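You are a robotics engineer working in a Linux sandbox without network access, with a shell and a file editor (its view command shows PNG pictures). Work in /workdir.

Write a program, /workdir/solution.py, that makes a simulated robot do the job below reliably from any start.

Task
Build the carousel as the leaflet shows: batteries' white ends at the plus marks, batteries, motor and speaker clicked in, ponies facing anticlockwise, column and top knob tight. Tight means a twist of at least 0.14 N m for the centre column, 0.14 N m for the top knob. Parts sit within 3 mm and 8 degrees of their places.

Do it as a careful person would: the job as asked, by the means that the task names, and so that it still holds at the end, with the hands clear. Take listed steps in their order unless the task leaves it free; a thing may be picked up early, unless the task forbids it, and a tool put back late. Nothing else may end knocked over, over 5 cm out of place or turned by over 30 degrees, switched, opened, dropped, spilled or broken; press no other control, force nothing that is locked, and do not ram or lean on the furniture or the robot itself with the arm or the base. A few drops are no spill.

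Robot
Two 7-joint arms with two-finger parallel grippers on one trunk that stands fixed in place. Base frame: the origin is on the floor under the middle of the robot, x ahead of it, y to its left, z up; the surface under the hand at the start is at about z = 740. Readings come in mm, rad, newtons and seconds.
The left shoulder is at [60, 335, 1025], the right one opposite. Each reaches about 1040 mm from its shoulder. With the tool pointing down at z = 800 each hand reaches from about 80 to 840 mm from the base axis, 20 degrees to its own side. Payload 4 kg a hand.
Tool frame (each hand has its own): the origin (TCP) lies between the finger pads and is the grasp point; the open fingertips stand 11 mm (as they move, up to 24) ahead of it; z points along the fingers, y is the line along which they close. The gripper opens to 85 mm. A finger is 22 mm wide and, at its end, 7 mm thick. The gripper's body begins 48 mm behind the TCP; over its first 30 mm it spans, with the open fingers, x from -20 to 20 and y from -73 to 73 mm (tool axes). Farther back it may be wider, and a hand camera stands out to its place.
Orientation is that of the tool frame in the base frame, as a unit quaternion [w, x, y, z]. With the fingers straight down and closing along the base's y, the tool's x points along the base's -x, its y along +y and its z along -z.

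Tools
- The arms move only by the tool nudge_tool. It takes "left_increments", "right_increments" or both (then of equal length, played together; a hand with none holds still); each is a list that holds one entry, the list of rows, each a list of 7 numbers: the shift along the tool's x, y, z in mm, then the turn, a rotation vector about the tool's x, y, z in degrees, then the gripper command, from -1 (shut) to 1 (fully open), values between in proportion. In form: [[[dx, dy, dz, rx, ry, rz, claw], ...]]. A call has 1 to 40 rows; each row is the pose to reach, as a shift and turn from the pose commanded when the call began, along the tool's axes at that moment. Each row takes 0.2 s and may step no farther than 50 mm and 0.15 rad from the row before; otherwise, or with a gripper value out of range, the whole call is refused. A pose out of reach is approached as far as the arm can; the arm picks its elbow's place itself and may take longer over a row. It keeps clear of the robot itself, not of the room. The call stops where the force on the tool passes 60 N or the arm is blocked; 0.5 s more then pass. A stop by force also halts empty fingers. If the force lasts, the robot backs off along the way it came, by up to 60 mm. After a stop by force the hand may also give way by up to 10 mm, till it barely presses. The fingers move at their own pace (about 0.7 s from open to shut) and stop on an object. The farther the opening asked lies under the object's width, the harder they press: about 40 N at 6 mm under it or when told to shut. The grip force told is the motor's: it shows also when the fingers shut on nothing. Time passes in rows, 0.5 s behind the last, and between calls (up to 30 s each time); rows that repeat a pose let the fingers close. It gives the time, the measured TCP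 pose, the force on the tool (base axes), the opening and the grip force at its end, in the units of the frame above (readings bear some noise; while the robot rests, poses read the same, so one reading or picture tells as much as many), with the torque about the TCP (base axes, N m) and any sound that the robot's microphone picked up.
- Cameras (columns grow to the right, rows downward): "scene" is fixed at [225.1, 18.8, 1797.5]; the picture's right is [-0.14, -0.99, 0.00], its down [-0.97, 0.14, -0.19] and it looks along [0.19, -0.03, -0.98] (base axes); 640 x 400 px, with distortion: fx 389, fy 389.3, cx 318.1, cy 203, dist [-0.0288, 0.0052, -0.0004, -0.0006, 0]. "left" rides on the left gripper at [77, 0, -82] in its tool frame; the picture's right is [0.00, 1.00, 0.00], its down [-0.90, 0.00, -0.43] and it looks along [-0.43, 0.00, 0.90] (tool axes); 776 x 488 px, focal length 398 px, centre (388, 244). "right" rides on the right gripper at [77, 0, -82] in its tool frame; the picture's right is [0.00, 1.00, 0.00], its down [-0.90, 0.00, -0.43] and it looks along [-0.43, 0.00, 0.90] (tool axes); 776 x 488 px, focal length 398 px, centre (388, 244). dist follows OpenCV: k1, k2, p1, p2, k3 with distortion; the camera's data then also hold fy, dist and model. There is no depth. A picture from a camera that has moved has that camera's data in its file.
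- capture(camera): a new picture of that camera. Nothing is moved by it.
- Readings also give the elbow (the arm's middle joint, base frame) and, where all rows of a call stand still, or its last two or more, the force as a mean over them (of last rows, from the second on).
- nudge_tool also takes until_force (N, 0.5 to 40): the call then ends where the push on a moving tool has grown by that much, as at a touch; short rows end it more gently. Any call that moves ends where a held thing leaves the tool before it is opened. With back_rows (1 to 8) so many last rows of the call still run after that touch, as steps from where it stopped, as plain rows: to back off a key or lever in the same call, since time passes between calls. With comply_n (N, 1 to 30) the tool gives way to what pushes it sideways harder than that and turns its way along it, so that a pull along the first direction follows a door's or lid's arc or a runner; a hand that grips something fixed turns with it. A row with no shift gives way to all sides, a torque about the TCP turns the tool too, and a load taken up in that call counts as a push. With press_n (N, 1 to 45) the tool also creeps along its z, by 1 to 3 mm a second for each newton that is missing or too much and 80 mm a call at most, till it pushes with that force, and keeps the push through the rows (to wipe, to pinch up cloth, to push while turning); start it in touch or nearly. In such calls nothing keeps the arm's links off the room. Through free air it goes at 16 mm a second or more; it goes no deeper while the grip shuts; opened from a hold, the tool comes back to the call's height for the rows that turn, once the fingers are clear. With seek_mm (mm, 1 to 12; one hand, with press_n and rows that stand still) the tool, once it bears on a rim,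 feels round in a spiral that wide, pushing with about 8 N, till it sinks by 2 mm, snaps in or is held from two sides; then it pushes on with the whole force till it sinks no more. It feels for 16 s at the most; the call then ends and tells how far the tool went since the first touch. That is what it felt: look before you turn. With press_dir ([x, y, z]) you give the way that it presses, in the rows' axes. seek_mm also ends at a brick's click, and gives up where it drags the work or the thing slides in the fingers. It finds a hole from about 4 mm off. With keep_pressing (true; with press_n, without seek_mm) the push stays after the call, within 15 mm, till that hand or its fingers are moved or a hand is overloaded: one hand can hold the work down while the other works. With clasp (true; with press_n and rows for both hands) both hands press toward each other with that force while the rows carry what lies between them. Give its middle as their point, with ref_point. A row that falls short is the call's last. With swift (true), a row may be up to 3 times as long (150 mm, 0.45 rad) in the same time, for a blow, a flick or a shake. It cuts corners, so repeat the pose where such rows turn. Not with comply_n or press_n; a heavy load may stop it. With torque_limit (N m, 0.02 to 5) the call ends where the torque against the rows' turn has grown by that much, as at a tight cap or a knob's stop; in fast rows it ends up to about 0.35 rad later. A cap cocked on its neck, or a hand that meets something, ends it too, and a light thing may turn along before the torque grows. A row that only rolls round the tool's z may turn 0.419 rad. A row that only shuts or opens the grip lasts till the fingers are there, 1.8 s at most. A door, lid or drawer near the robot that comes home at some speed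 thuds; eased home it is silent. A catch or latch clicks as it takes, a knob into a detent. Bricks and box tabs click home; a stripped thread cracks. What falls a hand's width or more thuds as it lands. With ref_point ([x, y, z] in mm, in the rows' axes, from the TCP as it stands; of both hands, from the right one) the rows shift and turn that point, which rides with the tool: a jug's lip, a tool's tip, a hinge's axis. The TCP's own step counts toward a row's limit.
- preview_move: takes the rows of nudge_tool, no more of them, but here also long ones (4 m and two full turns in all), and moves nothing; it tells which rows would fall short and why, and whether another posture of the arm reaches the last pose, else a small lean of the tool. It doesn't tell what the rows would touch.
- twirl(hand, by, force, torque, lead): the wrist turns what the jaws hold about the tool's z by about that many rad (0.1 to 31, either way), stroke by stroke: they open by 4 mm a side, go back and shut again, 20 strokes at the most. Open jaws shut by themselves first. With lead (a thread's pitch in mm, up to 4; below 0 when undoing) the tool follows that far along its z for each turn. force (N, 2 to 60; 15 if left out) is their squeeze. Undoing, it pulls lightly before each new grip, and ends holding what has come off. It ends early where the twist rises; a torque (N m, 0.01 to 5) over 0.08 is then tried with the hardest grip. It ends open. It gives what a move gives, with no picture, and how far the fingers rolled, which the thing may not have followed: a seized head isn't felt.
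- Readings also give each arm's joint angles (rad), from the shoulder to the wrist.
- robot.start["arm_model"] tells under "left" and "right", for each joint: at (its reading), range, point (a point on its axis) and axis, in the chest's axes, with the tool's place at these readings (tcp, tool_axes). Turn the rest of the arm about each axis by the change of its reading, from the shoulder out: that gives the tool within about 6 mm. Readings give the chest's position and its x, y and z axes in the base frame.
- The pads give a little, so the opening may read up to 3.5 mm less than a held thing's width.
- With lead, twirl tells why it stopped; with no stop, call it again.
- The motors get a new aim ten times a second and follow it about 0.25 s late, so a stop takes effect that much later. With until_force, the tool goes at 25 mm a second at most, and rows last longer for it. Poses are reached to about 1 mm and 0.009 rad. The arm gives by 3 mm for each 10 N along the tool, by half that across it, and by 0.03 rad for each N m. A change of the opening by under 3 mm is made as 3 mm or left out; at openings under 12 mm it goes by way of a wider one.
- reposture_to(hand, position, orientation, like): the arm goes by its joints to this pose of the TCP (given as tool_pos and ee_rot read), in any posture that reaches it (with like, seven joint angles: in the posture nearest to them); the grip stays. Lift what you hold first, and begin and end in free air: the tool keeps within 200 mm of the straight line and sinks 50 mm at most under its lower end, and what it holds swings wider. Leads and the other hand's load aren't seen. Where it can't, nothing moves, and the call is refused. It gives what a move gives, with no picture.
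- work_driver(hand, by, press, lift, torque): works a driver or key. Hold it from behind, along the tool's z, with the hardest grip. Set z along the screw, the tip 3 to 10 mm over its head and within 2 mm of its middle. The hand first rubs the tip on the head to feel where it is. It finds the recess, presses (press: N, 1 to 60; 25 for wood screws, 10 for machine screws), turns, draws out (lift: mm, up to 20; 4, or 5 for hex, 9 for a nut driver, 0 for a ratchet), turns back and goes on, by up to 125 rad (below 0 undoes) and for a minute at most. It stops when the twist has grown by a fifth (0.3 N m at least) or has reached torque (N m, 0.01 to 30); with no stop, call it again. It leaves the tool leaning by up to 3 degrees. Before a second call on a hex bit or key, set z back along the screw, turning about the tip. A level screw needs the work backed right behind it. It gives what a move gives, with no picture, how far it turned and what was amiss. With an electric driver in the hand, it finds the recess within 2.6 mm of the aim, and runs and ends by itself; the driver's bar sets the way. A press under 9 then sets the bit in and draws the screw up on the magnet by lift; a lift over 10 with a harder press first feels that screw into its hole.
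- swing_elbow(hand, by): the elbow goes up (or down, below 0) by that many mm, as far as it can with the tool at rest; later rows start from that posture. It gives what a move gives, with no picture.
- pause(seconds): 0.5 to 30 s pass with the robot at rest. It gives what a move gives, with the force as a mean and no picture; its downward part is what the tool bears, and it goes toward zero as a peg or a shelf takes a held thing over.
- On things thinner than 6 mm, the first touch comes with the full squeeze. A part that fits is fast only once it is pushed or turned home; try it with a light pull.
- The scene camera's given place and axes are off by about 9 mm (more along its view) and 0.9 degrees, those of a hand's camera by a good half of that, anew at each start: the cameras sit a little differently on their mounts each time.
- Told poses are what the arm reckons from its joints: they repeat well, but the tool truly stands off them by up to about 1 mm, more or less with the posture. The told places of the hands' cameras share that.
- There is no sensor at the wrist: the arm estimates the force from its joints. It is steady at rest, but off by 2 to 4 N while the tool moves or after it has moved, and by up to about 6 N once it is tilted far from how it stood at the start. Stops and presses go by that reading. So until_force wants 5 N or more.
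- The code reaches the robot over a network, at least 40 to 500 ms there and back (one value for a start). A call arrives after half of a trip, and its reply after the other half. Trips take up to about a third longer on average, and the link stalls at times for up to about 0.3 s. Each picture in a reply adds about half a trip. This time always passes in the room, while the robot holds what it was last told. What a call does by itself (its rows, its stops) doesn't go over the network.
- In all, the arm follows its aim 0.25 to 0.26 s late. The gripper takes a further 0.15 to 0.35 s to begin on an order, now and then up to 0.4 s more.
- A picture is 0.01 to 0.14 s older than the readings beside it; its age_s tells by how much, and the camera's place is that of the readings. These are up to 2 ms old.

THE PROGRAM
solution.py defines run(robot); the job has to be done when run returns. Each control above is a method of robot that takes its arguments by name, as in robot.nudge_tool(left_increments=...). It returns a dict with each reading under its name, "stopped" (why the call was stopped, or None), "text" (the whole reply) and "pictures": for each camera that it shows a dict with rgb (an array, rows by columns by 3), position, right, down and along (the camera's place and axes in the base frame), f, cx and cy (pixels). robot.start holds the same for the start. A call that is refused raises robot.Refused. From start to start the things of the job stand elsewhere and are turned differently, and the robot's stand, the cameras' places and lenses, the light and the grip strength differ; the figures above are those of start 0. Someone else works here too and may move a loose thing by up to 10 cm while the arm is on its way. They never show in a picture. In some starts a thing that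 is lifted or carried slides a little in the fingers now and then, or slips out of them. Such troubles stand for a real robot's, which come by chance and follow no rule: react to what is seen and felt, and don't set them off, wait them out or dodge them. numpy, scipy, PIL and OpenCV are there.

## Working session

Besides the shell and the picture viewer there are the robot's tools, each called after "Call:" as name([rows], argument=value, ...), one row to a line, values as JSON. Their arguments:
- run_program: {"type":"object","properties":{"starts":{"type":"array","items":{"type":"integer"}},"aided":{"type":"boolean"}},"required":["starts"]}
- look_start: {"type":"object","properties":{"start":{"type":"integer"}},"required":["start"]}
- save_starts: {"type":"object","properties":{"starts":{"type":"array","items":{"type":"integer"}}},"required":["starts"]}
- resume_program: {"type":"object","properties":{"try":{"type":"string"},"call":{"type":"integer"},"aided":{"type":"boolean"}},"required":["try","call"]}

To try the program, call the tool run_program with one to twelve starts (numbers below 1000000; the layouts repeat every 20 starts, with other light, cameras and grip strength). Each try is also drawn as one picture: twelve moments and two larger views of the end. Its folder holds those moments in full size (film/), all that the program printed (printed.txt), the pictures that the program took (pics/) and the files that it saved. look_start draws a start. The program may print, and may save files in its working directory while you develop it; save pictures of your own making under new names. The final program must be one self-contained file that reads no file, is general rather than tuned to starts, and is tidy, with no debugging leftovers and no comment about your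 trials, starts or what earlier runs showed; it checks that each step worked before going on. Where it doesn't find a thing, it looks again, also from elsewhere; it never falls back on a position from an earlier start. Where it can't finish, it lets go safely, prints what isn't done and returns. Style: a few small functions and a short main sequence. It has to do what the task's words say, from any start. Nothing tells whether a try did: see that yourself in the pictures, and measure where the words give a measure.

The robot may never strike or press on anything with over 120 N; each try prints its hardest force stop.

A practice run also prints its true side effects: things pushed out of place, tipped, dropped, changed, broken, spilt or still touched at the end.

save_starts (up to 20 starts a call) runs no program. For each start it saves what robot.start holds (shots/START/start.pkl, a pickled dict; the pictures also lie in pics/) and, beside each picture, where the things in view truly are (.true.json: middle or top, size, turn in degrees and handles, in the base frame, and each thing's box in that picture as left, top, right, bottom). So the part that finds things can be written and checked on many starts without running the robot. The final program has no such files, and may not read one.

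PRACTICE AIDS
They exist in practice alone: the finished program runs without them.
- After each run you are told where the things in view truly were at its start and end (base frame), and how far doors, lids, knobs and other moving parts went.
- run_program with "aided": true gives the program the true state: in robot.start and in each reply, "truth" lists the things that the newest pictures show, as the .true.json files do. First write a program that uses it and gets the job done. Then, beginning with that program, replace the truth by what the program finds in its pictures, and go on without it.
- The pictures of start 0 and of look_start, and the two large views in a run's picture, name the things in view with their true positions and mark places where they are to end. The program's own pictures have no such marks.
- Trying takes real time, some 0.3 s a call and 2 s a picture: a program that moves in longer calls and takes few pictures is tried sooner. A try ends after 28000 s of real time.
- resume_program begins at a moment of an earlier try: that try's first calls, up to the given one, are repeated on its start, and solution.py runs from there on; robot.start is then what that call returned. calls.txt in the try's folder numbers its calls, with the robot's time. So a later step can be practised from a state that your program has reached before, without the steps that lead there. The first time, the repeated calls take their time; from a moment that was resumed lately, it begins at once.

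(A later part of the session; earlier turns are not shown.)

```bash
cd /workdir/dev; cat src/c_vision.py
```

```text
# ---------------------------------------------------------------- seeing

def colour_features(rgb):
    logs = np.log(rgb + 8)
    return np.dstack([logs[..., 0] - logs[..., 1], logs[..., 2] - logs[..., 1], logs.mean(axis=2)])


def mat_colour(views):
    """The commonest bluish colour in these pictures."""
    samples = np.vstack([colour_features(view.rgb[::6, ::6]).reshape(-1, 3) for view in views])
    colour = np.median(samples[norm(samples[:, :2] - (-0.17, 0.12), axis=1) < 0.14], axis=0)
    for _ in range(5):
        colour = np.median(samples[norm(samples[:, :2] - colour[:2], axis=1) < 0.06], axis=0)
    return colour


def finger_solids(opening):
    """The pads and the links behind them, in the tool's frame."""
    y, tip = opening / 2, 24.2 - max(0.0, opening - 25) ** 2 / 280
    pad = patch((-11, 0, 11), (y, y + 7), (tip, tip - 38))[:, :3]
    back = patch((-8, 8), [y + 12.5], (tip - 6, tip - 38))[:, :3]
    corners = [(y, tip - 37), (y + 14, tip - 37), (y + 25, tip - 41), (y + 31, tip - 46),
               (48 + 0.6 * y, -42), (64 + 0.3 * y, -62), (5, -62)]
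    links = [(x, *yz) for x in (-16, -8, 0, 8, 16) for yz in corners]
    return [np.array(solid) * (1, side, 1) for solid in (np.vstack([pad, back]), links) for side in (1, -1)]


class View:
    """A picture of a hand camera. The camera's told place is steadier than the tool's, so it gives that too."""

    def __init__(self, arm, picture):
        axes = np.array([picture["right"], picture["down"], picture["along"]]).T
        self.arm, self.focal = arm, picture["f"]
        self.told = frame(Rotation.from_matrix(axes), picture["position"])
        arm.brackets.append(to_step(inv(arm.tool) @ self.told))
        self.tool = self.told @ inv(from_step(np.mean(arm.brackets, axis=0)))
        self.rgb = cv2.GaussianBlur(picture["rgb"].astype(np.float32), (0, 0), 0.6)
        self.size = np.array(self.rgb.shape[1::-1])
        self.clear = np.zeros(self.rgb.shape[:2], np.uint8)
        self.clear[4:-4, 4:-4] = 1
        self.maps = {}
        self.hide(finger_solids(arm.width), self.tool)

    @property
    def camera(self):
        return self.told @ self.arm.mount

    def project(self, points):
        q = apply(inv(self.camera), points)
        return q[..., :2] / np.maximum(q[..., 2:], 5.0) * self.focal + (self.size - 1) / 2

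    def hide(self, solids, T):
        for solid in solids:
            hull = cv2.convexHull(self.project(apply(T, solid)).round().astype(np.int32))
            cv2.fillConvexPoly(self.clear, hull, 0)
            cv2.polylines(self.clear, [hull], True, 0, 4)

    def behind(self, things):
        """The same picture, leaving out what these things cover."""
        view = copy(self)
        view.clear = self.clear.copy()
        for thing in things:
            view.hide(thing.kind.solids, thing.pose)
        return view

    def cells(self, pixels):
        column, row = np.moveaxis(np.clip(pixels + 0.5, 0, self.size - 1).astype(int), -1, 0)
        return row, column

    def faces(self, points, facing):
        return (unit(self.camera[:3, 3] - points) * facing).sum(-1) >= 0.03 * norm(facing, axis=-1)

    def match(self, colour, cells, clipped=0.9):
        """How well these pixels match the colour, from 0 to 1. Clipped pixels may be of any light colour."""
        if colour.startswith("not "):
            return 1 - self.match(colour[4:], cells, 0.5)
        if "|" in colour:
            return np.max([self.match(one, cells, clipped) for one in colour.split("|")], axis=0)
        mean, spread = np.float32(COLOURS[colour]).reshape(2, 3)
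        if not self.maps:
            self.maps["features"] = colour_features(self.rgb) - self.arm.mat
            self.maps["glare"] = np.clip((self.rgb[..., :2].min(-1) - 238) / 10, 0, 1)
        if colour not in self.maps:
            distance = (((self.maps["features"] - mean) / spread) ** 2) @ np.ones(3, np.float32)
            self.maps[colour] = (1 / (1 + (distance / 3) ** 3)).astype(np.float16)
        match = self.maps[colour][cells].astype(np.float32)
        return match + (clipped - match) * self.maps["glare"][cells] if mean[2] > 0.1 else match


def spot_match(views, colour, spots, poses):
    """How well one group of spots matches at each pose, and which share of it is in sight."""
    def turned(vectors):
        return np.tensordot(poses[:, :3, :3], vectors, (2, 1)).swapaxes(1, 2)

    places = poses[:, None, :3, 3]
    points, match, seen, due = turned(spots[:, :3]) + places, 0, 0, 0
    for view in views:
        counts = view.faces(places, turned(spots[:, 6:9])) if spots[:, 6:9].any() else np.ones(points.shape[:2])
        cells = view.cells(view.project(points))
        clear = view.clear[cells] * counts
        match, seen, due = match + (view.match(colour, cells) * clear).sum(1), seen + clear.sum(1), due + counts.sum(1)
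    return (match + 0.05) / (seen + 0.1), (seen + 0.01) / (due + 0.01)


def rate(views, spots, poses, floor=0.0):
    """Scores poses from 0 to 1, dropping those at which a group of spots matches under the floor."""
    total, sight = np.zeros(len(poses)), np.zeros(len(poses))
    for colour, group in spots:
        match, seen = spot_match(views, colour, group, poses)
        keep = match >= floor
        poses, total, sight = poses[keep], (total + np.log(match))[keep], (sight + seen)[keep]
    return poses, np.exp(total / len(spots) ** 0.5) * np.minimum(1, 0.2 + sight / len(spots))


def likeness(view, kind, T):
    return rate([view], kind.spots, T[None])[1][0]


def best_of(poses, scores, number):
    order = np.argsort(-scores)[:number]
    return poses[order], scores[order]


def varied(poses, motions):
    """Each pose with each of the motions."""
    return (poses[:, None] @ motions).reshape(-1, 4, 4)


def polish(view, kind, T):
    """The middle of the best-scoring poses near this one."""
    for scale in (1.0, 0.5, 0.25):
        shifts = np.arange(-2, 3) * scale * kind.grid / 2
        turns = np.degrees(shifts / kind.radius) * 1.5 if kind.period else [0]
        steps = np.array(list(product(shifts, shifts, [0], [0], [0], turns)))
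        _, scores = rate([view], kind.spots, T @ from_step(steps))
        T = T @ from_step(np.average(steps, axis=0, weights=np.exp(40 * (scores - scores.max()))))
    return scores.max(), T


def on_table(view, kind, T):
    """A factor that favours hits with the table top around them."""
    match, _ = spot_match([view], TABLE_TOP, ring(kind.radius + 10, 0), T[None])
    return 1.0 if kind is PONY else 0.6 + 0.4 * min(1.0, match[0] / 0.7)


def detect(view, kind, centre, span, z=TABLE):
    """The likeliest upright poses of a kind within a square round the centre, best first, each with its score."""
    steps = np.arange(-span, span + 1, kind.grid)
    poses = lattice(centre[0] + steps, centre[1] + steps, z)
    poses = poses[view.clear[view.cells(view.project(poses[:, :3, 3] + kind.spots[0][1][:, :3].mean(0)))] > 0]
    poses, _ = best_of(*rate([view], kind.spots[:3], poses, 0.25), 3000)
    turns = np.arange(0, kind.period or 1, min(15, 1.5 * np.degrees(kind.grid / kind.radius)))
    poses = varied(poses, [pose(yaw=turn) for turn in turns])
    poses, scores = best_of(*rate([view], kind.spots[3:] + kind.spots[:3], poses, 0.1), 3000)
    found = []
    while len(poses) and len(found) < kind.count + 2 and scores[0] > 0.1:
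        found.append(polish(view, kind, poses[0]))
        others = apart(poses, poses[0]) > 0.55 * kind.radius + 4
        poses, scores = poses[others], scores[others]
    return sorted(found, key=lambda hit: -hit[0])


def detect_fallen(views, kind, centre, span, rivals):
    """The likeliest pose, at any height and tilt, of a part that is none of its rivals, and its score."""
    random, spots = np.random.default_rng(0), kind.core or kind.spots
    pivot, middle = spots[0][1][:, :3].mean(0), pose(z=kind.height / 2)
    steps = np.arange(-span, span + 1, max(3, kind.grid))
    poses = lattice(centre[0] + steps, centre[1] + steps, np.arange(TABLE + 2, centre[2] + 40, 3)) @ pose(*-pivot)
    poses, scores = best_of(*rate(views, spots[:1 if kind.core else 3], poses, 0.4), 1000)
    turns = Rotation.from_quat(random.normal(size=(1000, 4)) * (1 if kind.core else (0.1, 0.1, 1, 1)))
    motions = about(pivot, frame(turns, np.zeros((1000, 3))))
    for scale in np.geomspace(1.5, 0.15, 12):
        poses = varied(poses, motions)
        for rival in rivals:
            poses = poses[norm((poses @ middle - rival @ middle)[:, :3, 3], axis=1) > 14]
        poses, scores = best_of(*rate(views, spots[1:] + spots[:1], poses, 0.03), 300)
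        motions = about(middle[:3, 3], from_step(random.normal(size=(100, 6)) * (1, 1, 1.5, 3, 3, 20) * scale))
    return (scores[0], poses[0]) if len(poses) else (0.0, np.eye(4))


def outline(view, samples):
    """Where edge samples lie in the picture, and their outward normals there."""
    points, tangents = samples[:, :3], samples[:, 3:6]
    points = points + unit(np.cross(tangents, view.camera[:3, 3] - points)) * samples[:, 9:10]
    pixels = view.project(points)
    along = unit(view.project(points + 0.1 * tangents) - pixels)
    return pixels, np.c_[-along[:, 1], along[:, 0]]


def find_edges(view, samples, reach):
    """The picture's edges near the samples: their pixels, normals and strengths, and which are in sight."""
    pixels, normals = outline(view, samples)
    steps = np.arange(-reach - 1, reach + 1.01, 0.5)
    across = pixels[:, None] + normals[:, None] * steps[:, None]
    along = normals[:, None, ::-1] * (1, -1)
    profile = sum(cv2.remap(view.rgb, np.float32(across + k * along), None, cv2.INTER_CUBIC,
                            borderMode=cv2.BORDER_REPLICATE) for k in (-1, 0, 1)) / 3
    profile = np.dstack([profile / np.exp(view.arm.mat[2]), colour_features(np.maximum(profile, 0))[..., :2]])
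    light, hue = np.split(profile[:, :-2] - profile[:, 2:], [3], axis=-1)
    wanted_light, wanted_hue = np.split(samples[:, None, 10:], [3], axis=-1)
    change = np.where(wanted_light.any(-1), (light * wanted_light).sum(-1), norm(light, axis=-1))
    change *= np.where(wanted_hue.any(-1), np.clip((hue * wanted_hue).sum(-1) / 0.07, 0, 1), 1)
    before, here, after = change[:, :-2], change[:, 1:-1], change[:, 2:]
    peaks = np.where((here >= before) & (here > after), here * np.exp(-(steps[2:-2] / reach) ** 2), 0)
    best = np.arange(len(samples)), peaks.argmax(1)
    offsets = steps[2:-2][best[1]] + np.clip((before - after) / np.minimum(before - 2 * here + after, -1e-6), -1, 1)[best] / 4
    in_sight = (view.clear[view.cells(pixels)] > 0) & view.faces(samples[:, :3], samples[:, 6:9])
    strength = np.clip(peaks[best] * 25 - 0.4, 0, 1)
    return pixels + normals * offsets[:, None], normals, strength * in_sight, in_sight


def solve(model, spreads, reaches):
    """Fits numbers with these expected spreads so that the model's edges meet those in the pictures.

    model(numbers) gives pairs of a view and edge samples. Returns the numbers and the share of edges that are met.
    """
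    spreads = np.array(spreads, float)
    numbers, free = np.zeros(len(spreads)), spreads > 0
    for reach in reaches:
        found = [find_edges(view, samples, reach) for view, samples in model(numbers)]
        strength = np.concatenate([f[2] for f in found])

        def misses(trial):
            return np.concatenate([((outline(view, samples)[0] - f[0]) * f[1]).sum(1)
                                   for (view, samples), f in zip(model(trial), found)])

        miss = left = misses(numbers)
        slopes = np.array([(misses(numbers + 0.01 * e) - miss) / 0.01 for e in np.eye(len(spreads))[free]])
        for scale in np.linspace(reach, reach / 4, 8):
            weighted = slopes * strength / (1 + (left / scale) ** 2)
            step = -np.linalg.solve(weighted @ slopes.T + np.diag(spreads[free] ** -2),
                                    weighted @ miss + numbers[free] / spreads[free] ** 2)
            left = miss + step @ slopes
        numbers[free] += step
    model(numbers)
    return numbers, (strength / (1 + left ** 4)).sum() / (sum(f[3].sum() for f in found) + 3)


def refine(views, kind, T, spreads=(20, 20, 0, 0, 0, 30), reaches=(8, 5, 3, 2, 1.5)):
    """The pose near T at which the kind's edges fit best, and the share of them that are met."""
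    spreads = np.array(spreads) * (1, 1, 1, 1, 1, kind.period > 0)
    step, share = solve(lambda s: [(view, moved(kind.edges, T @ from_step(s))) for view in views], spreads, reaches)
    return T @ from_step(step), share
```

```bash
cd /workdir/dev; cat src/d_arm.py src/e_bench.py
```

```text
# ---------------------------------------------------------------- the arms

TIP = 24.2
WRIST = 310.0
REACH = 722.0
MAX_ROLL = 150.0


def hand_points(opening):
    """Points on the fingers, the gripper's body, its camera and the wrist, in the tool's frame."""
    body = [patch((-55, -38, 38, 64, 82, 100), (-21, 0, 21), [-83]), ring(40, -85, 12), ring(55, -170, 12)]
    return np.vstack(finger_solids(opening) + [np.vstack(body)[:, :3]])


class Arm:
    """One arm. Its aim is the pose last commanded, from which the rows of a move count."""

    def __init__(self, robot, side):
        self.robot, self.side = robot, side
        self.sign = 1 if side == "left" else -1
        self.shoulder = np.add(robot.start["chest position"], robot.start["arm_model"][side]["point"][1])
        self.brackets, self.mount, self.calibrated, self.mat = [], np.eye(4), False, None
        self.load, self.hold = None, None
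        self.reply, self.clicked = robot.start, False
        self.aim, self.opening = self.tool, 85.0

    def reading(self, name):
        return np.array(self.reply[f"{self.side}_{name}"], float)

    @property
    def tool(self):
        return frame(Rotation.from_quat(np.roll(self.reading("ee_rot"), -1)), self.reading("tool_pos"))

    @property
    def width(self):
        return float(self.reading("grip_width"))

    def stretch(self, T):
        return norm(apply(T, (0, 0, -WRIST)) - self.shoulder)

    def within_reach(self, T, pivot=0.0):
        """The pose, leaned about a point on the tool's axis as far as is needed to reach it."""
        axis = unit(np.cross(T[:3, 3] - self.shoulder, (0, 0, 1))) @ T[:3, :3]
        for _ in range(80):
            if self.stretch(T) > REACH + 2:
                T = T @ from_step(np.r_[0, 0, pivot, axis / 2]) @ pose(z=-pivot)
        return T

    def split(self, T):
        """A pose as place, lean and roll; the roll is zero in the middle of the wrist's range."""
        turn = Rotation.from_matrix((T @ DOWN)[:3, :3])
        yaw = 2 * heading(turn.as_quat()[[3, 2]])
        lean = (turn * Rotation.from_euler("z", -yaw, degrees=True)).as_rotvec(degrees=True)
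        return np.r_[T[:3, 3], lean[:2], (yaw - heading(T[:3, 3] - self.shoulder)) % 360 - 180]

    def join(self, v):
        return from_step(np.r_[v[:5], 0]) @ pose(yaw=v[5] + 180 + heading(v[:3] - self.shoulder)) @ DOWN

    def path(self, start, goal, stride=40.0):
        """Poses from start to goal, a row apart, that keep the wrist within its range."""
        a, b = self.split(start), self.split(goal)
        wrist = -self.sign * np.degrees(self.reading("joint angles")[6])
        for end in (a, b):
            if abs(end[5]) > MAX_ROLL + 10:
                end[5] += 360 * round((wrist - end[5]) / 360)
        count = int(max(norm((b - a)[:3]) / stride, norm((b - a)[3:]) / 8)) + 1
        while True:
            poses = [self.join(v) for v in np.linspace(a, b, count + 1)]
            poses = [start] + [self.within_reach(T) for T in poses[1:-1]] + [goal]
            if all(norm(to_step(inv(p) @ q)[3:]) < 8.4 for p, q in zip(poses, poses[1:])):
                return poses[1:]
            if count > 300:
                raise Trouble("a pose is out of reach")
            count += 1 + count // 8

    def follow(self, poses, **options):
        """Plays the poses as rows. Tells whether a wanted force or torque stop came."""
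        for k in range(0, len(poses), 40):
            part = poses[k:k + 40]
            rows = [[*to_step(inv(self.aim) @ T).tolist(), self.opening / 42.5 - 1] for T in part]
            try:
                self.reply = self.robot.nudge_tool(**{f"{self.side}_increments": [rows]}, **options)
            except self.robot.Refused as refusal:
                raise Trouble(f"a move was refused: {refusal}") from refusal
            self.clicked |= "snap" in self.reply["text"]
            stop = self.reply["stopped"]
            if any(T is not self.aim for T in part):
                self.aim = part[-1] if options and not stop else self.tool
            if self.load and self.width < 0.4 * self.load.kind.width:
                name, self.load = self.load.kind.name, None
                raise Trouble(f"the {name} slipped out of the fingers")
            if stop and not options:
                raise Trouble(f"the arm was stopped: {stop}")
            if stop:
                return True
            if not options and norm(to_step(inv(part[-1]) @ self.tool)) > 10:
                raise Trouble("the arm fell short of its goal")
        return False

    def slide(self, goal, stride=20.0, settle=0, **options):
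        return self.follow(self.path(self.aim, goal, stride) + [goal] * settle, **options)

    def rise(self, by, stride=12.0):
        self.slide(self.within_reach(pose(z=by) @ self.aim), stride)

    def sink(self, goal, force, stride=3.0):
        """Goes down toward the goal till the push has grown by the force, and eases off."""
        if not self.slide(goal, stride, until_force=force):
            self.slide(self.tool)

    def set_fingers(self, opening):
        self.opening = float(opening)
        self.follow([self.aim])

    def look(self):
        return View(self, self.robot.capture(camera=self.side)["pictures"][self.side])


# ---------------------------------------------------------------- the bench

MAP_CORNER, MAP_CELL, MAP_SHAPE = np.array([0.0, -1000.0]), 2.0, (1000, 700)
SURVEY = [(400, 400, 0), (560, 420, 25), (640, 170, 25), (480, 140, 20), (400, 130, 0)]
WIDER_SURVEY = [(380, 560, 0), (520, 600, 20), (720, 400, 25), (560, 280, 10), (560, 0, 10), (330, 270, 0)]


@dataclass(eq=False)
class Thing:
    kind: Kind
    pose: np.ndarray
    built: bool = False


class Bench:
    """The two arms and what is known to be on the table."""

    def __init__(self, robot):
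        self.arms = [Arm(robot, "left"), Arm(robot, "right")]
        self.things, self.views = [], []

    def loose(self, kind):
        return [thing for thing in self.things if thing.kind is kind and not thing.built]

    def built(self, kind):
        for thing in self.things:
            if thing.kind is kind and thing.built:
                return thing
        raise Trouble(f"the {kind.name} was not found")

    def above(self, thing):
        """The parts that are built on top of this one."""
        return [other for other in self.things if thing.built and other.built and other.pose[2, 3] > thing.pose[2, 3]]

    def update(self, thing, T):
        """Notes a new pose. What is already built moves as one."""
        shift = T @ inv(thing.pose)
        for other in self.things:
            if other is thing or (other.built and thing.built):
                other.pose = shift @ other.pose

    def relief(self, margin, without=None):
        """A function that tells how high points are above the things below them, each grown by the margin."""
        heights = np.full(MAP_SHAPE, TABLE, np.float32)
        solids = [apply(thing.pose, s) for thing in self.things if thing is not without for s in thing.kind.solids]
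        for solid in sorted(solids, key=lambda s: s[:, 2].max()):
            grown = (solid[:, None, :2] + ring(margin, 0, 8)[:, :2]).reshape(-1, 2)
            hull = cv2.convexHull(((grown - MAP_CORNER) / MAP_CELL).round().astype(np.int32))
            cv2.fillConvexPoly(heights, hull, float(solid[:, 2].max()))

        def gaps(points):
            cells = np.clip(((points[:, :2] - MAP_CORNER) / MAP_CELL).round(), 0, np.flip(MAP_SHAPE) - 1).astype(int)
            return points[:, 2] - heights[cells[:, 1], cells[:, 0]]

        return gaps

    def travel(self, arm, goal, opening=None):
        """Takes the hand over everything in its way to the goal, with the other arm out of the way."""
        for other in self.arms:
            if other is not arm:
                self.park(other)
        self.cross(arm, goal, opening)

    def cross(self, arm, goal, opening=None):
        points = np.vstack([hand_points(arm.width), hand_points(opening or arm.width)])
        if arm.load:
            points = np.vstack([points, apply(arm.hold, np.vstack(arm.load.kind.solids))])
        gaps = self.relief(14, arm.load)
        height = max(T[2, 3] + 15 - gaps(apply(T, points)).min() for T in [arm.aim] + arm.path(arm.aim, goal, 10))
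        over = [arm.within_reach(pose(z=max(0, height - T[2, 3])) @ T) for T in (arm.aim, goal)]
        if norm(over[0] - arm.aim) > 0.5:
            arm.slide(over[0], 30)
        arm.opening = arm.opening if opening is None else opening
        arm.follow(arm.path(arm.aim, over[1]) + [over[1]] + arm.path(over[1], goal, 30) + [goal])

    def park(self, arm):
        rest = arm.join(np.array([370, 560 * arm.sign, TABLE + 290, 0, 0, 0]))
        if norm(arm.aim - rest) > 20:
            self.cross(arm, rest)

    def search(self, kind, views, z=TABLE):
        """Hits for a kind in these pictures, best first, each judged by all pictures that show its place."""
        hits = []
        for view in views:
            for score, T in detect(view, kind, view.camera[:2, 3], 420, z):
                if score > 0.45:
                    others = [likeness(v, kind, T) for v in views if v.clear[v.cells(v.project(T[:3, 3]))]]
                    hits.append(((0.6 * score + 0.4 * np.mean(others + [score])) * on_table(view, kind, T), T))
        return sorted(hits, key=lambda hit: -hit[0])

    def take_stock(self, kinds):
        """Finds the loose things of these kinds in the survey's pictures."""
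        self.things = [thing for thing in self.things if thing.built or thing.kind not in kinds]
        for kind in kinds:
            wanted = kind.count - sum(thing.kind is kind for thing in self.things)
            hits = self.search(kind, self.views, TABLE + 5 * (kind is PONY)) if wanted else []
            if kind is not BASE:
                hits = [(score - max(0, apart(T, self.built(BASE).pose) - 450) / 600, T) for score, T in hits]
            for score, T in sorted(hits, key=lambda hit: -hit[0]):
                taken = any(apart(T, t.pose) < max(kind.radius, t.kind.radius) for t in self.things if t.kind in PARTS)
                if wanted and score > 0.5 and not (taken and kind in PARTS):
                    self.things.append(Thing(kind, T, built=kind is BASE))
                    wanted -= 1

    def ground(self, T):
        """The height of the table, or of the plate that lies on it, at this place."""
        for plate in self.loose(CELL_REST) + self.loose(PONY_STAND):
            corner = plate.kind.solids[0].max(axis=0)
            if (abs((inv(plate.pose) @ T)[:2, 3]) < corner[:2]).all():
                return TABLE + corner[2]
        return TABLE

    def missing(self):
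        return [kind for kind in PARTS if sum(thing.kind is kind for thing in self.things) < kind.count]

    def look_around(self, stations):
        for arm in self.arms:
            for x, y, lean in stations:
                place = np.array([x, y * arm.sign, TABLE + 285])
                self.travel(arm, arm.within_reach(arm.join(np.r_[place, 0, 0, 0]) @ pose(pitch=lean)), 85)
                self.views.append(arm.look())
            if arm.mat is None:
                arm.mat = mat_colour(self.views[-len(stations):])

    def find_carousel(self):
        """Finds what is already built by its topmost large part."""
        for thing in [t for kind in (CANOPY, TURNTABLE, BASE) for t in self.things if t.kind is kind and t.built][:1]:
            for _, T in self.search(thing.kind, self.views, thing.pose[2, 3])[:1]:
                self.update(thing, nearest_turn(thing.kind, T, thing.pose))

    def survey(self):
        """Looks the table over, and from more places if something is missing."""
        self.views = []
        for stations in (SURVEY, WIDER_SURVEY):
            self.look_around(stations)
            if not all(arm.calibrated for arm in self.arms):
                self.take_stock([BASE, TURNTABLE, CANOPY, PONY, COLUMN, LEAFLET])
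                for arm in reversed(self.arms):
                    self.calibrate(arm)
            self.find_carousel()
            self.take_stock(PARTS + FIXTURES)
            note('missing', [k.name for k in self.missing()])
            if not self.missing():
                return

    def calibrate(self, arm):
        """Works out how the hand's camera truly sits, from pictures of one large part from four sides."""
        large = [thing for thing in self.things if thing.kind in (TURNTABLE, CANOPY, BASE)]
        target = min(large, key=lambda thing: norm(thing.pose[:3, 3] - arm.shoulder))
        views = []
        for roll, height in ((-135, 150), (-45, 190), (45, 150), (135, 190)):
            over = arm.join(np.r_[apply(target.pose, (0, 0, height)), 0, 0, roll]) @ pose(x=-20)
            self.travel(arm, arm.within_reach(over, height), 85)
            views.append(arm.look())
        hits = [detect(view, target.kind, target.pose[:2, 3], 60) for view in views]
        if not all(hits):
            raise Trouble(f"the {target.kind.name} is not where it was")
        seen = [hit[0][1] for hit in hits]
        start = pose(*np.mean(seen, axis=0)[:3, 3], yaw_of(seen[-1]))
        shift = np.mean([(start - T)[:3, 3] @ view.told[:3, :3] for T, view in zip(seen, views)], axis=0)

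        def model(numbers):
            arm.mount = pose(*shift) @ from_step(numbers[:6])
            target.pose = start @ pose(*numbers[6:8], yaw=numbers[8])
            return [(view, moved(target.kind.edges, target.pose)) for view in views]

        _, share = solve(model, (5, 5, 5, 1, 1, 1, 20, 20, 20), (24, 16, 10, 6, 3, 2, 1.5))
        note('calib', arm.side, target.kind.name, to_step(arm.mount), share)
        if share < 0.75:
            arm.mount = np.eye(4)
            raise Trouble("the camera could not be calibrated")
        arm.calibrated = True

    def sight(self, view, thing):
        """Measures a thing in a close picture. Returns how far it is from where it was thought to be."""
        kind, view = thing.kind, view.behind(self.above(thing))
        for guess in self.guesses(view, thing):
            turns = (0, 20, 40) if kind is GEAR else (0,)
            T, share = max((refine([view], kind, guess @ pose(yaw=a)) for a in turns), key=lambda fit: fit[1])
            note('sight', kind.name, likeness(view, kind, T), share, to_step(inv(thing.pose) @ nearest_turn(kind, T, thing.pose)), view=view, kind=kind, T=T)
            if share > 0.45 and (kind.radius > 40 or share + likeness(view, kind, T) > 0.9):
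                distance = apart(T, thing.pose)
                self.update(thing, nearest_turn(kind, T, thing.pose))
                return distance
        return np.inf

    def guesses(self, view, thing):
        """Rough poses for a thing, from its known place outward."""
        if thing.built:
            yield thing.pose
        rivals = [other.pose for other in self.things if other.kind is thing.kind and other is not thing]
        z = thing.pose[2, 3] if thing.built else self.ground(thing.pose)
        for span in (12, 130):
            for score, T in detect(view, thing.kind, thing.pose[:2, 3], span, z):
                if score > 0.25 and all(apart(T, rival) > 12 for rival in rivals):
                    yield T


def nearest_turn(kind, T, like):
    """Of the poses that look the same as T, the one that is turned most like another."""
    turn = yaw_of(inv(T) @ like)
    return T @ pose(yaw=kind.period * round(turn / kind.period) if kind.period else turn)
```

```bash
cd /workdir/dev; cat src/f_job.py src/z_shim.py
```

```text
# ---------------------------------------------------------------- choosing a grip

LEANS = [(0, 0), (4, 0), (-4, 0), (8, 0), (-8, 0), (14, 0), (-14, 0), (20, 0), (-20, 0)]
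IMPOSSIBLE = 1000.0


@dataclass
class Plan:
    """An arm, its tool's pose in the part's frame, and the part's pose at the end."""
    cost: float
    arm: Arm
    grip: np.ndarray
    target: np.ndarray


def grip_pose(kind, turn, lean):
    pitch, roll = lean
    lift = 9 * abs(np.sin(np.radians(pitch)))
    return pose(*kind.tips) @ pose(z=lift, yaw=turn) @ DOWN @ pose(pitch=pitch, roll=roll) @ pose(z=-TIP)


def pose_cost(arm, T, rise, points, tight, roomy):
    """How awkward it is for the arm to come straight down to this pose."""
    stretch = arm.stretch(pose(z=rise) @ T)
    bearing = heading(T[:3, 3] - arm.shoulder)
    roll = abs((yaw_of(T) - bearing + 180) % 360 - 180)
    if stretch > REACH or roll > MAX_ROLL - 3:
        return IMPOSSIBLE
    points = apply(T, points)
    return (max(0, stretch - 680) / 20 + (roll / 100) ** 4 + max(0, -arm.sign * bearing - 45) / 8
            + 30 * (tight(points) < 0).any() + 3 * (tight(points) < 0).sum() + 0.2 * (roomy(points) < 0).sum())


def plan_move(bench, thing, target, entry, free_turn=False, upright=False):
    """The best way for one arm to take the thing to the target."""
    kind = thing.kind
    reliefs = bench.relief(0.5, thing), bench.relief(10, thing)
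    wide, narrow = hand_points(kind.width + 14), hand_points(kind.width + 4.5)
    spins = range(0, 360, 15 if free_turn or not kind.period else kind.period)
    best = Plan(np.inf, None, None, None)
    for arm, lean in product(bench.arms, LEANS[:1] if upright else LEANS):
        grips = {turn: grip_pose(kind, turn, lean) for turn in range(0, 360, 15)}
        putting = {turn: pose_cost(arm, target @ grip, entry, narrow, *reliefs) for turn, grip in grips.items()}
        for square, skew in product(kind.grips, range(-kind.leeway, kind.leeway + 1, 15)):
            turn = (square + skew) % 360
            spin = min(spins, key=lambda s: putting[(turn + s) % 360])
            cost = pose_cost(arm, thing.pose @ grips[turn], 25, wide, *reliefs) + putting[(turn + spin) % 360]
            cost += norm(lean) / 2 + (skew / 17) ** 2
            if cost < best.cost:
                best = Plan(cost, arm, grips[turn], target @ pose(yaw=spin))
    return best


def free_places(bench, thing, places, room=30):
    """Those of the places (x, y) where the bare mat has room for the thing."""
    reach = thing.kind.radius + room
    disc = np.vstack([ring(r, 0, 16) for r in np.linspace(5, reach, 5)])
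    places = np.array([(x, y, TABLE, 0) for x, y in places])
    bare = np.max([np.prod(spot_match(view, TABLE_TOP, disc, places), axis=0) for view in bench.views], axis=0)
    gaps = bench.relief(8, thing)
    return [pose(*place) for place in places[bare > 0.85] if gaps(disc[:, :3] + place[:3]).min() > -1]


def plan_relay(bench, thing, step, seat):
    """A move to a free place on the mat, from which a second move gets the thing to its seat."""
    options = []
    for place in free_places(bench, thing, product(range(360, 640, 30), range(-330, 331, 30))):
        options.append((norm(place[:2, 3] - (480, 0)), place))
    plans = []
    for _, place in sorted(options, key=lambda option: option[0])[:6]:
        for turn in range(0, step.kind.period or 1, 90):
            stop = place @ pose(yaw=yaw_of(thing.pose) + turn)
            first, start = plan_move(bench, thing, stop, 15), thing.pose
            thing.pose = stop
            second = plan_move(bench, thing, seat, step.entry, upright=step.fastening == "screw")
            thing.pose = start
            plans.append(replace(first, cost=first.cost + second.cost + 10))
    return min(plans, key=lambda plan: plan.cost, default=Plan(np.inf, None, None, None))


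# ---------------------------------------------------------------- handling

PITCH = 1.0
TIGHT = 0.14
SIDESTEPS = [(0, 0, 0), (45, 25, -10), (-35, -30, -25), (0, 0, -10)]


def view_of(bench, arm, thing, tool, sidestep):
    """A picture of a thing from above, with the hand turned as in this pose."""
    height = max(85, 1.8 * thing.kind.radius, thing.kind.height + 55)
    over = pose(*apply(thing.pose, (0, 0, height)) - tool[:3, 3]) @ tool @ pose(*sidestep)
    over[2, 3] += max(0, 20 - bench.relief(10)(apply(over, hand_points(70))).min())
    bench.travel(arm, arm.within_reach(over, height / 2), 70)
    return arm.look()


def inspect(bench, arm, thing, tool):
    """Measures where a thing is, if need be from several places."""
    for sidestep in SIDESTEPS:
        if bench.sight(view_of(bench, arm, thing, tool, sidestep), thing) < 15:
            return
    raise Trouble(f"the {thing.kind.name} is not where it was")


def pick(bench, plan, thing):
    arm, kind, planned = plan.arm, thing.kind, thing.pose
    inspect(bench, arm, thing, thing.pose @ plan.grip)
    if apart(thing.pose, planned) > 15:
        raise Trouble(f"the {kind.name} was moved")
    goal = thing.pose @ plan.grip
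    arm.set_fingers(kind.width + 14)
    bench.travel(arm, arm.within_reach(pose(z=kind.height - kind.tips[2] + 6) @ goal))
    if arm.slide(goal, 5, settle=1, until_force=10):
        raise Trouble(f"the fingers met something beside the {kind.name}")
    arm.set_fingers(0)
    if abs(arm.width - kind.width) > 3:
        raise Trouble(f"the fingers missed the {kind.name}")
    arm.load, arm.hold = thing, inv(plan.grip)
    note('gripped', kind.name, arm.width, arm.reading('grasp_force'))
    arm.rise(22, 8)


def release(arm):
    """Lets go and draws the fingers up clear of the thing."""
    thing, arm.load = arm.load, None
    thing.pose = level(arm.aim @ arm.hold)
    arm.set_fingers(max(arm.width + 4.5, 13))
    arm.rise(thing.kind.height - thing.kind.tips[2] + 8)


def level(T):
    return pose(*T[:3, 3], yaw_of(T))


def put_down(bench, arm, place):
    thing = arm.load
    bench.travel(arm, arm.within_reach(pose(z=15) @ place @ inv(arm.hold)))
    arm.sink(pose(z=-22) @ arm.aim, 6)
    release(arm)
    thing.pose[2, 3] = place[2, 3]


def check_hold(arm, view):
    """Measures how the part sits in the fingers."""
    kind = arm.load.kind

    def held(step):
        return pose(z=TIP - 5) @ from_step(step) @ pose(z=5 - TIP) @ arm.hold

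    spreads = (3, 0.5, 0.15, 0.5, 1, 3 if kind.period else 0)
    step, share = solve(lambda s: [(view, moved(kind.edges, view.tool @ held(s)))], spreads, (8, 5, 3, 2))
    note('hold', kind.name, step, share, view=view, kind=kind, T=view.tool @ held(step))
    if share > 0.35:
        arm.hold = held(step)
    view.hide(kind.solids, view.tool @ arm.hold)


def line_up(bench, arm, step, seat):
    """Holds the part just above its seat, by a picture of both. Returns the tool's pose with the part seated."""
    anchor = bench.built(step.anchor)
    bench.travel(arm, arm.within_reach(pose(z=step.entry + 12) @ anchor.pose @ seat @ inv(arm.hold)))
    view = arm.look()
    check_hold(arm, view)
    if step.kind.radius < 40 and bench.sight(view, anchor) > 10:
        raise Trouble(f"the {step.anchor.name} is not where it was")
    return nearest_turn(step.kind, anchor.pose @ seat, arm.aim @ arm.hold) @ inv(arm.hold)


def insert(bench, arm, step, seat):
    """Lowers the part into its seat, trying a little to each side if it catches."""
    for offset in [(0, 0), (0, 0), (0.8, 0), (-0.8, 0), (0, 0.8), (0, -0.8), (1.7, 0), (-1.7, 0)]:
        goal = line_up(bench, arm, step, seat) @ pose(*offset)
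        arm.slide(pose(z=step.entry) @ goal, settle=2)
        arm.sink(pose(z=-9) @ goal, 6 if step.fastening else 10)
        note('insert', step.kind.name, offset, arm.tool[:3, 3] - goal[:3, 3], arm.clicked, 'z', (arm.tool @ arm.hold)[2, 3] - TABLE)
        if arm.tool[2, 3] - goal[2, 3] < -5:
            raise Trouble(f"the {step.kind.name} met no seat")
        if arm.tool[2, 3] - goal[2, 3] < step.slack:
            return
    raise Trouble(f"the {step.kind.name} did not go in")


def click_in(arm):
    """Presses the part home, in the grip and, if that brings no click, with the closed fingertips."""
    kind = arm.load.kind
    if not arm.clicked and kind is not MOTOR:
        arm.sink(pose(z=-18) @ arm.aim, 24, 1.5)
    release(arm)
    for force in (25, 32, 39):
        if not arm.clicked:
            above = arm.aim
            arm.set_fingers(0)
            arm.sink(pose(z=-10 - 0.65 * force) @ above, force, 1.5)
            arm.slide(above)
    if not arm.clicked:
        raise Trouble(f"the {kind.name} did not click in")


def press_and_turn(arm, axis, sweep, limit):
    """Turns clockwise about the upright axis, pressing so that the base stays put. Tells whether the limit came."""
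    start = pose(z=arm.tool[2, 3] - arm.aim[2, 3] - 5) @ arm.aim
    turns = np.r_[0, np.linspace(0, sweep, int(sweep / 8.3) + 2)]
    return arm.follow([axis @ pose(z=-PITCH * a / 360, yaw=-a) @ inv(axis) @ start for a in turns], torque_limit=limit)


def screw_down(arm):
    """Turns the part stroke by stroke till it is tight.

    The twist is the torque that goes when the fingers open. Once they slip, it reads about 0.6 of what they gave.
    """
    kind, axis, height = arm.load.kind, level(arm.aim @ arm.hold), arm.tool[2, 3]
    arm.load, twists = None, []
    for _ in range(32):
        roll = arm.split(arm.aim)[5]
        stiff = twists and twists[-1] > 0.5 * TIGHT
        if stiff or press_and_turn(arm, axis, max(1, roll + MAX_ROLL - 20), 0.22):
            press_and_turn(arm, axis, 15, 0.7)
        loaded, rolled = arm.reading("moment")[2], arm.split(arm.aim)[5]
        arm.set_fingers(kind.width + 8)
        twists.append(loaded - arm.reading("moment")[2])
        note('stroke', roll, arm.split(arm.tool)[[2, 5]], height, 'twist', twists[-1])
        if twists[-1] > 1.3 * TIGHT or sum(twist > 0.7 * TIGHT for twist in twists[-4:]) == 4:
            arm.rise(kind.height - kind.tips[2] + 13)
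            return
        height -= PITCH * (roll - rolled) / 360
        arm.slide(arm.join(np.r_[axis[:2, 3], height, 0, 0, rolled if rolled > -60 else MAX_ROLL - 5]))
        arm.set_fingers(0)
        if abs(arm.width - kind.width) > 3:
            raise Trouble(f"the fingers missed the {kind.name}")
    raise Trouble(f"the {kind.name} did not get tight")


def confirm(bench, arm, step, seat, thing):
    """Checks in a picture that the part sits in its seat."""
    anchor = bench.built(step.anchor)
    for sidestep in SIDESTEPS:
        thing.pose = anchor.pose @ seat
        view = view_of(bench, arm, thing, arm.aim, sidestep)
        if thing.kind.radius < 40:
            bench.sight(view.behind([thing]), anchor)
        T, share = refine([view], thing.kind, anchor.pose @ seat, (20, 20, 0, 0, 0, 3))
        miss = to_step(inv(anchor.pose @ seat) @ T)
        note('confirm', miss, share, view=view, kind=thing.kind, T=T)
        if share > 0.4 and norm(miss[:2]) < 3 + thing.kind.radius // 40 * 3 and abs(miss[5]) < 8:
            thing.pose, thing.built = anchor.pose @ seat, True
            return
    raise Trouble(f"the {thing.kind.name} is not in its place")


def fit_part(bench, step):
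    """Takes a loose part to its seat and fastens it there."""
    anchor = bench.built(step.anchor)
    for _ in range(3):
        seat = anchor.pose @ step.seat
        options = [(plan_move(bench, thing, seat, step.entry, upright=step.fastening == "screw"), thing)
                   for thing in bench.loose(step.kind)]
        if not options:
            raise Trouble(f"no {step.kind.name} was found")
        plan, thing = min(options, key=lambda option: option[0].cost)
        note('plan', step.kind.name, plan.arm.side, plan.cost, plan.arm.split(thing.pose @ plan.grip).round(), plan.arm.split(plan.target @ plan.grip).round())
        relay = plan_relay(bench, thing, step, seat) if plan.cost > 20 else plan
        if min(relay.cost, plan.cost) >= IMPOSSIBLE:
            raise Trouble(f"the {step.kind.name} is out of reach")
        if relay.cost >= plan.cost:
            break
        note('relay', relay.arm.side, relay.cost, relay.target[:2, 3])
        pick(bench, relay, thing)
        put_down(bench, relay.arm, relay.target)
    arm, seat = plan.arm, inv(anchor.pose) @ plan.target
    if step.kind.radius > 40 or step is STEPS[0]:
        inspect(bench, arm, anchor, plan.target @ plan.grip)
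    pick(bench, plan, thing)
    arm.clicked = False
    insert(bench, arm, step, seat)
    if step.fastening == "click":
        click_in(arm)
    elif step.fastening == "screw":
        screw_down(arm)
    else:
        release(arm)
    confirm(bench, arm, step, seat, thing)


def bring_near(bench):
    """Shifts the base a little if no arm could stand upright over the finished carousel."""
    base = bench.built(BASE)

    def stretch(T):
        return min(arm.stretch(T @ pose(z=215) @ DOWN) for arm in bench.arms)

    if stretch(base.pose) > REACH:
        gaps = bench.relief(6, base)
        places = [pose(*shift) @ base.pose for r in (0, 20, 30, 40) for shift in ring(r, 0)[:, :2]]
        places = [T for T in places if gaps(apply(T, ring(BASE.radius, 0, 90)[:, :3])).min() > -1] or [base.pose]
        plan = plan_move(bench, base, min(places, key=stretch), 15)
        pick(bench, plan, base)
        put_down(bench, plan.arm, plan.target)


def let_go(bench):
    """Sets down whatever is held on a free place of the mat, and opens the fingers."""
    for arm in bench.arms:
        if arm.load:
            here = arm.aim @ arm.hold
            places = free_places(bench, arm.load, product(range(340, 640, 20), range(-400, 401, 20)))
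            places = [place @ pose(yaw=yaw_of(here)) for place in places]
            places = [place for place in places if arm.stretch(place @ inv(arm.hold)) < REACH - 20 and abs(arm.split(place @ inv(arm.hold))[5]) < MAX_ROLL]
            put_down(bench, arm, min(places, key=lambda place: apart(place, here), default=arm.load.pose))
        elif arm.opening == 0:
            arm.set_fingers(arm.width + 13)


def persist(bench, action, tries=3):
    """Runs the action; after any trouble, lets go, looks the table over again and tries anew."""
    for attempt in range(tries):
        try:
            if attempt or not bench.views:
                let_go(bench)
                bench.survey()
            action()
            return True
        except Trouble as trouble:
            print(f"Trouble: {trouble}.")
    return False


def run(robot):
    bench = Bench(robot)
    if not persist(bench, lambda: bring_near(bench)):
        return
    for step in STEPS:
        if not persist(bench, lambda: fit_part(bench, step), 2):
            return
    for arm in bench.arms:
        bench.park(arm)


# ---- practice shim ----
import pickle as _pickle, traceback as _tb
np.set_printoptions(precision=2, suppress=True, linewidth=200)
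_N = [0]; _NOTES = []
def note(*a, view=None, kind=None, T=None):
    text = f'{_N[0]:4d} ' + ' '.join(f'{x:.2f}' if isinstance(x, (float, np.floating)) else str(x) for x in a)
    if not _NOTES: _NOTES.extend([open('notes.txt', 'w'), open('notes.pkl', 'wb')])
    _NOTES[0].write(text + '\n'); _NOTES[0].flush()
    if view is not None:
        _pickle.dump((text, view.n, view.arm.mount, view.arm.mat, view.arm.width, kind.name, T), _NOTES[1]); _NOTES[1].flush()
_print = print
def print(*a):
    note('PRINT', *a); _print(_N[0], *a)
_vinit = View.__init__
def _vi(s, *a):
    _vinit(s, *a); s.n = _N[0]
View.__init__ = _vi
def debug_hold(arm):
    arm.look()
class _Log:
    def __init__(s, robot):
        s.r = robot; s.Refused = robot.Refused; s.start = robot.start; s.f = open('log.pkl', 'wb')
        s.put('start', {}, robot.start)
    def put(s, name, kw, r):
        if isinstance(r, dict):
            r = dict(r); r['pictures'] = {c: {k: v for k, v in p.items() if k != 'rgb'} for c, p in (r.get('pictures') or {}).items()}
            for l in r['text'].split('\n'):
                if l and not l.startswith(('t:', 'left_', 'right_', 'chest', 'taken')) and 'allow a turn' not in l and 'as much as was asked' not in l: note('   >', l[:230])
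        _pickle.dump((name, kw, r), s.f); s.f.flush()
    def __getattr__(s, name):
        def call(**kw):
            _N[0] += 1
            try: r = getattr(s.r, name)(**kw)
            except s.Refused as e:
                s.put(name, kw, str(e)); raise
            s.put(name, kw, r); return r
        return call
_run = run
def run(robot):
    try: _run(_Log(robot))
    except Trouble as e: print('TROUBLE', e)
```

```bash
cd /workdir; ls; ls runs | tail -30; ls dev/tests; cat dev/tests/drop.py; cat dev/t_fall.py; cat dev/vn.py; cat dev/ed.py; cat dev/data.py | head -80
```

```text
dev
pics
runs
shots
solution.py
start0
009_start26
009_start27
009_start28
009_start29
010_start1
011_start1
011_start3
012_start1
012_start3
013_start1
013_start3
014_start3
015_start1
015_start3
016_start1
016_start2
016_start3
016_start4
017_start3
018_start3
019_start3
020_start0
020_start2
020_start4
020_start5
020_start6
020_start7
024_start11
024_start154
024_start8
drop.py


def orbit(bench, arm, centre, height=150):
    for roll in (-135, -45, 45, 135):
        over = arm.join(np.r_[centre[:2], TABLE + height, 0, 0, roll]) @ pose(x=10)
        bench.travel(arm, arm.within_reach(over, height), 85)
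        v = arm.look(); note('orbit', view=v, kind=PONY, T=np.eye(4))


def run(robot):
    rng = np.random.default_rng(int(abs(robot.start['left_tool_pos'][1]) * 10))
    bench = Bench(robot); bench.survey(); spots = []
    for kind, mode in ((PONY, 'mat'), (PONY, 'stand'), (PONY, 'stand'), (COLUMN, 'mat'), (KNOB, 'mat')):
        things = bench.loose(kind); thing = max(things, key=lambda t: t.pose[0, 3] + rng.uniform(0, 30))
        target = thing.pose
        if mode == 'mat':
            target = min(free_places(bench, thing, product(range(400, 640, 30), range(-330, 331, 30)), 45), key=lambda p: norm(p[:2, 3] - (480, 0)))
        plan = plan_move(bench, thing, target, 15, free_turn=mode == 'mat'); arm = plan.arm
        try:
            pick(bench, plan, thing)
            a = rng.uniform(0, 360)
            T = pose(z=14) @ plan.target @ pose(yaw=a) @ pose(x=5, pitch={PONY: 6, COLUMN: 20, KNOB: 0}[kind]) @ pose(yaw=-a) @ inv(arm.hold)
            if kind is KNOB: T = arm.join(np.r_[T[:3, 3], 0, 0, 0]) @ pose(z=TIP, pitch=52) @ pose(z=-TIP)
            bench.travel(arm, T)
            thing.pose = pose(*target[:2, 3], TABLE); thing.built = True; arm.load = None
            arm.set_fingers(70); arm.rise(50)
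            spots.append((arm, target[:3, 3]))
        except Trouble as e: print(e); arm.load = None
    for arm, c in spots: orbit(bench, arm, c)
    bench.look_around(SURVEY)
    for v in bench.views[-10:]: note('survey', view=v, kind=PONY, T=np.eye(4))
    arm = bench.arms[0]; out = []
    for place in ((430, 150), (520, -50)):
        for roll in range(-135, 136, 45):
            start = arm.join(np.r_[place, TABLE + 200, 0, 0, roll]); bench.travel(arm, start)
            for pitch, z in ((55, 25), (45, 25), (-35, 90), (-45, 90)):
                goal = pose(z=z - 200) @ start @ pose(pitch=pitch); over = pose(z=120) @ goal
                P = (arm.path(arm.aim, over) + arm.path(over, goal))[:40]
                r = robot.preview_move(left_increments=[[[*to_step(inv(arm.aim) @ T).tolist(), 1] for T in P]])
                note('PREVIEW', place, roll, pitch, round(arm.stretch(over)), round(arm.stretch(goal)), r['text'][:300].replace('\n', ' | '))
from vn import *
ims=[]
for run,cases in (('024_start11',((0,'pony'),(1,'pony'),(2,'top knob'))),('024_start154',((0,'pony'),(1,'pony'),(3,'centre column')))):
    L=rlog(run); N=[n for n in notes(run) if 'orbit' in n[0]]
    for j,name in cases:
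        V=[getview(L,n) for n in N[4*j:4*j+4]]; kind=KINDS[name]; c=np.mean([v.tool[:3,3] for v in V],0); c[2]=790
        tr={tuple(t['centre']):t for n in N[4*j:4*j+4] for t in L[n[1]][2]['truth'] if t['name']==name}.values()
        rivals=[tpose(t)[1] for t in tr if t['tilt']<10]
        for _ in range(sum(t['tilt']>=10 for t in tr)):
            t0=time.time(); sc,T=detect_fallen(V,kind,c,150,rivals); rivals.append(T)
            T2,sh=refine(V,kind,T,(3,3,3,5,5,10),(5,3,2,1.5))
            mid=apply(T2,(0,0,kind.height/2)); t=min(tr,key=lambda t:norm(t['centre']-mid))
            print(run,name,'%.0fs'%(time.time()-t0),round(sc,2),round(sh,2),to_step(inv(T)@T2),mid-t['centre'],round(tilt_of(T2)),t['tilt'],np.array([spot_match(V,c_,g,T2[None])[0][0] for c_,g in kind.core]))
            ims+=[crop(v,kind,T2,'edges',185) for v in V]
        print('   none left',detect_fallen(V,kind,c,150,rivals)[0])
show(ims,8)
# vn.py run [regex] : crops of the noted fits
from tv import *
import re
KINDS={k.name:k for k in globals().values() if isinstance(k,Kind)}
def notes(run):
    f=open(f'/workdir/runs/{run}/notes.pkl','rb'); N=[]
    while True:
        try: N.append(pickle.load(f))
        except EOFError: return N
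def getview(L,n):
    text,i,mount,mat,width,kind,T=n; p=list(L[i][2]['pictures'].values())[0]; p=dict(p,rgb=rgb(p))
    if 'B' not in L[0][1]: L[0][1]['B']=brackets(L)
    return mkview(types.SimpleNamespace(mount=mount,mat=mat,width=width),p,L[0][1]['B'][L[i][1]['camera']])
if __name__=='__main__':
    ims=[]; size=int(os.environ.get('S',250))
    for run in sys.argv[1].split(','):
        L=rlog(run)
        for n in notes(run):
            if re.search(sys.argv[2] if len(sys.argv)>2 else '',n[0]):
                ims.append(label(crop(getview(L,n),KINDS[n[5]],n[6],os.environ.get('W','edges'),size),n[0][:30]))
    show(ims[:36],1500//size)
import re
def sub(f,a,b,n=1):
    p=f'/workdir/dev/src/{f}.py'; s=open(p).read(); assert s.count(a)>=1,('missing',a); assert n==0 or s.count(a)==n,('many',a,s.count(a)); open(p,'w').write(s.replace(a,b))
def between(f,a,b,new):
    p=f'/workdir/dev/src/{f}.py'; s=open(p).read(); i=s.index(a); j=s.index(b,i+1) if b else len(s); open(p,'w').write(s[:i]+new+s[j:])
import pickle, glob, json, numpy as np, cv2
from lib0 import *
np.set_printoptions(precision=3,suppress=True,linewidth=200)
def load(run):
    log=pickle.load(open(f'/workdir/runs/{run}/log.pkl','rb'))
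    files=[f for f in sorted(glob.glob(f'/workdir/runs/{run}/pics/*.png'),key=lambda f:int(f.split('/')[-1].split('_')[0])) if '/000_' not in f]
    assert len(files)==len(log),(len(files),len(log))
    for l,f in zip(log,files):
        l['file']=f; l['pic']['rgb']=cv2.imread(f)[:,:,::-1].copy()
    return log
class V:
    def __init__(s,l,x):
        p=l['pic']; C=np.array([p['right'],p['down'],p['along']]).T
        u,_,v=np.linalg.svd(C); s.C0=u@v; s.p0=np.array(p['position']); s.rgb=p['rgb']; s.hand=l['hand']; s.l=l; s.set(x)
    def set(s,x):
        x=np.array(x,float); s.C=s.C0@Rot.from_rotvec(x[3:6]/1000).as_matrix(); s.p=s.p0+s.C0@x[:3]; s.f=398.5+(x[6] if len(x)>6 else 0); s.k=x[7]/1000 if len(x)>7 else 0
    def proj(s,P):
        q=(P-s.p)@s.C; n=q[...,:2]/q[...,2:]; n=n*(1+s.k*(n**2).sum(-1,keepdims=True)); return n*s.f+[387.5,243.5]
def rect(v,o,ex,ey,xr,yr,res=6,grid=10,gain=1.6):
    xs=np.arange(xr[0],xr[1],1/res); ys=np.arange(yr[1],yr[0],-1/res)
    P=np.array(o,float)+xs[None,:,None]*np.array(ex)+ys[:,None,None]*np.array(ey)
    uv=v.proj(P).astype(np.float32); im=cv2.remap(v.rgb,uv[...,0],uv[...,1],cv2.INTER_CUBIC)
    im=np.clip(im*float(gain),0,255).astype(np.uint8)
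    for x in range(int(np.ceil(xr[0]/grid))*grid,xr[1],grid):
        for y in range(int(np.ceil(yr[0]/grid))*grid,yr[1],grid):
            cv2.circle(im,(int(round((x-xr[0])*res)),int(round((yr[1]-y)*res))),2 if x==0 and y==0 else 1,(255,0,255),-1)
    return im
def show(ims,cols,out='/tmp/a.png'):
    h,w=max(i.shape[0] for i in ims),max(i.shape[1] for i in ims)
    W=np.zeros((h*((len(ims)+cols-1)//cols),w*cols,3),np.uint8)
    for k,i in enumerate(ims): W[h*(k//cols):h*(k//cols)+i.shape[0],w*(k%cols):w*(k%cols)+i.shape[1]]=i
    cv2.imwrite(out,W[:,:,::-1])
```

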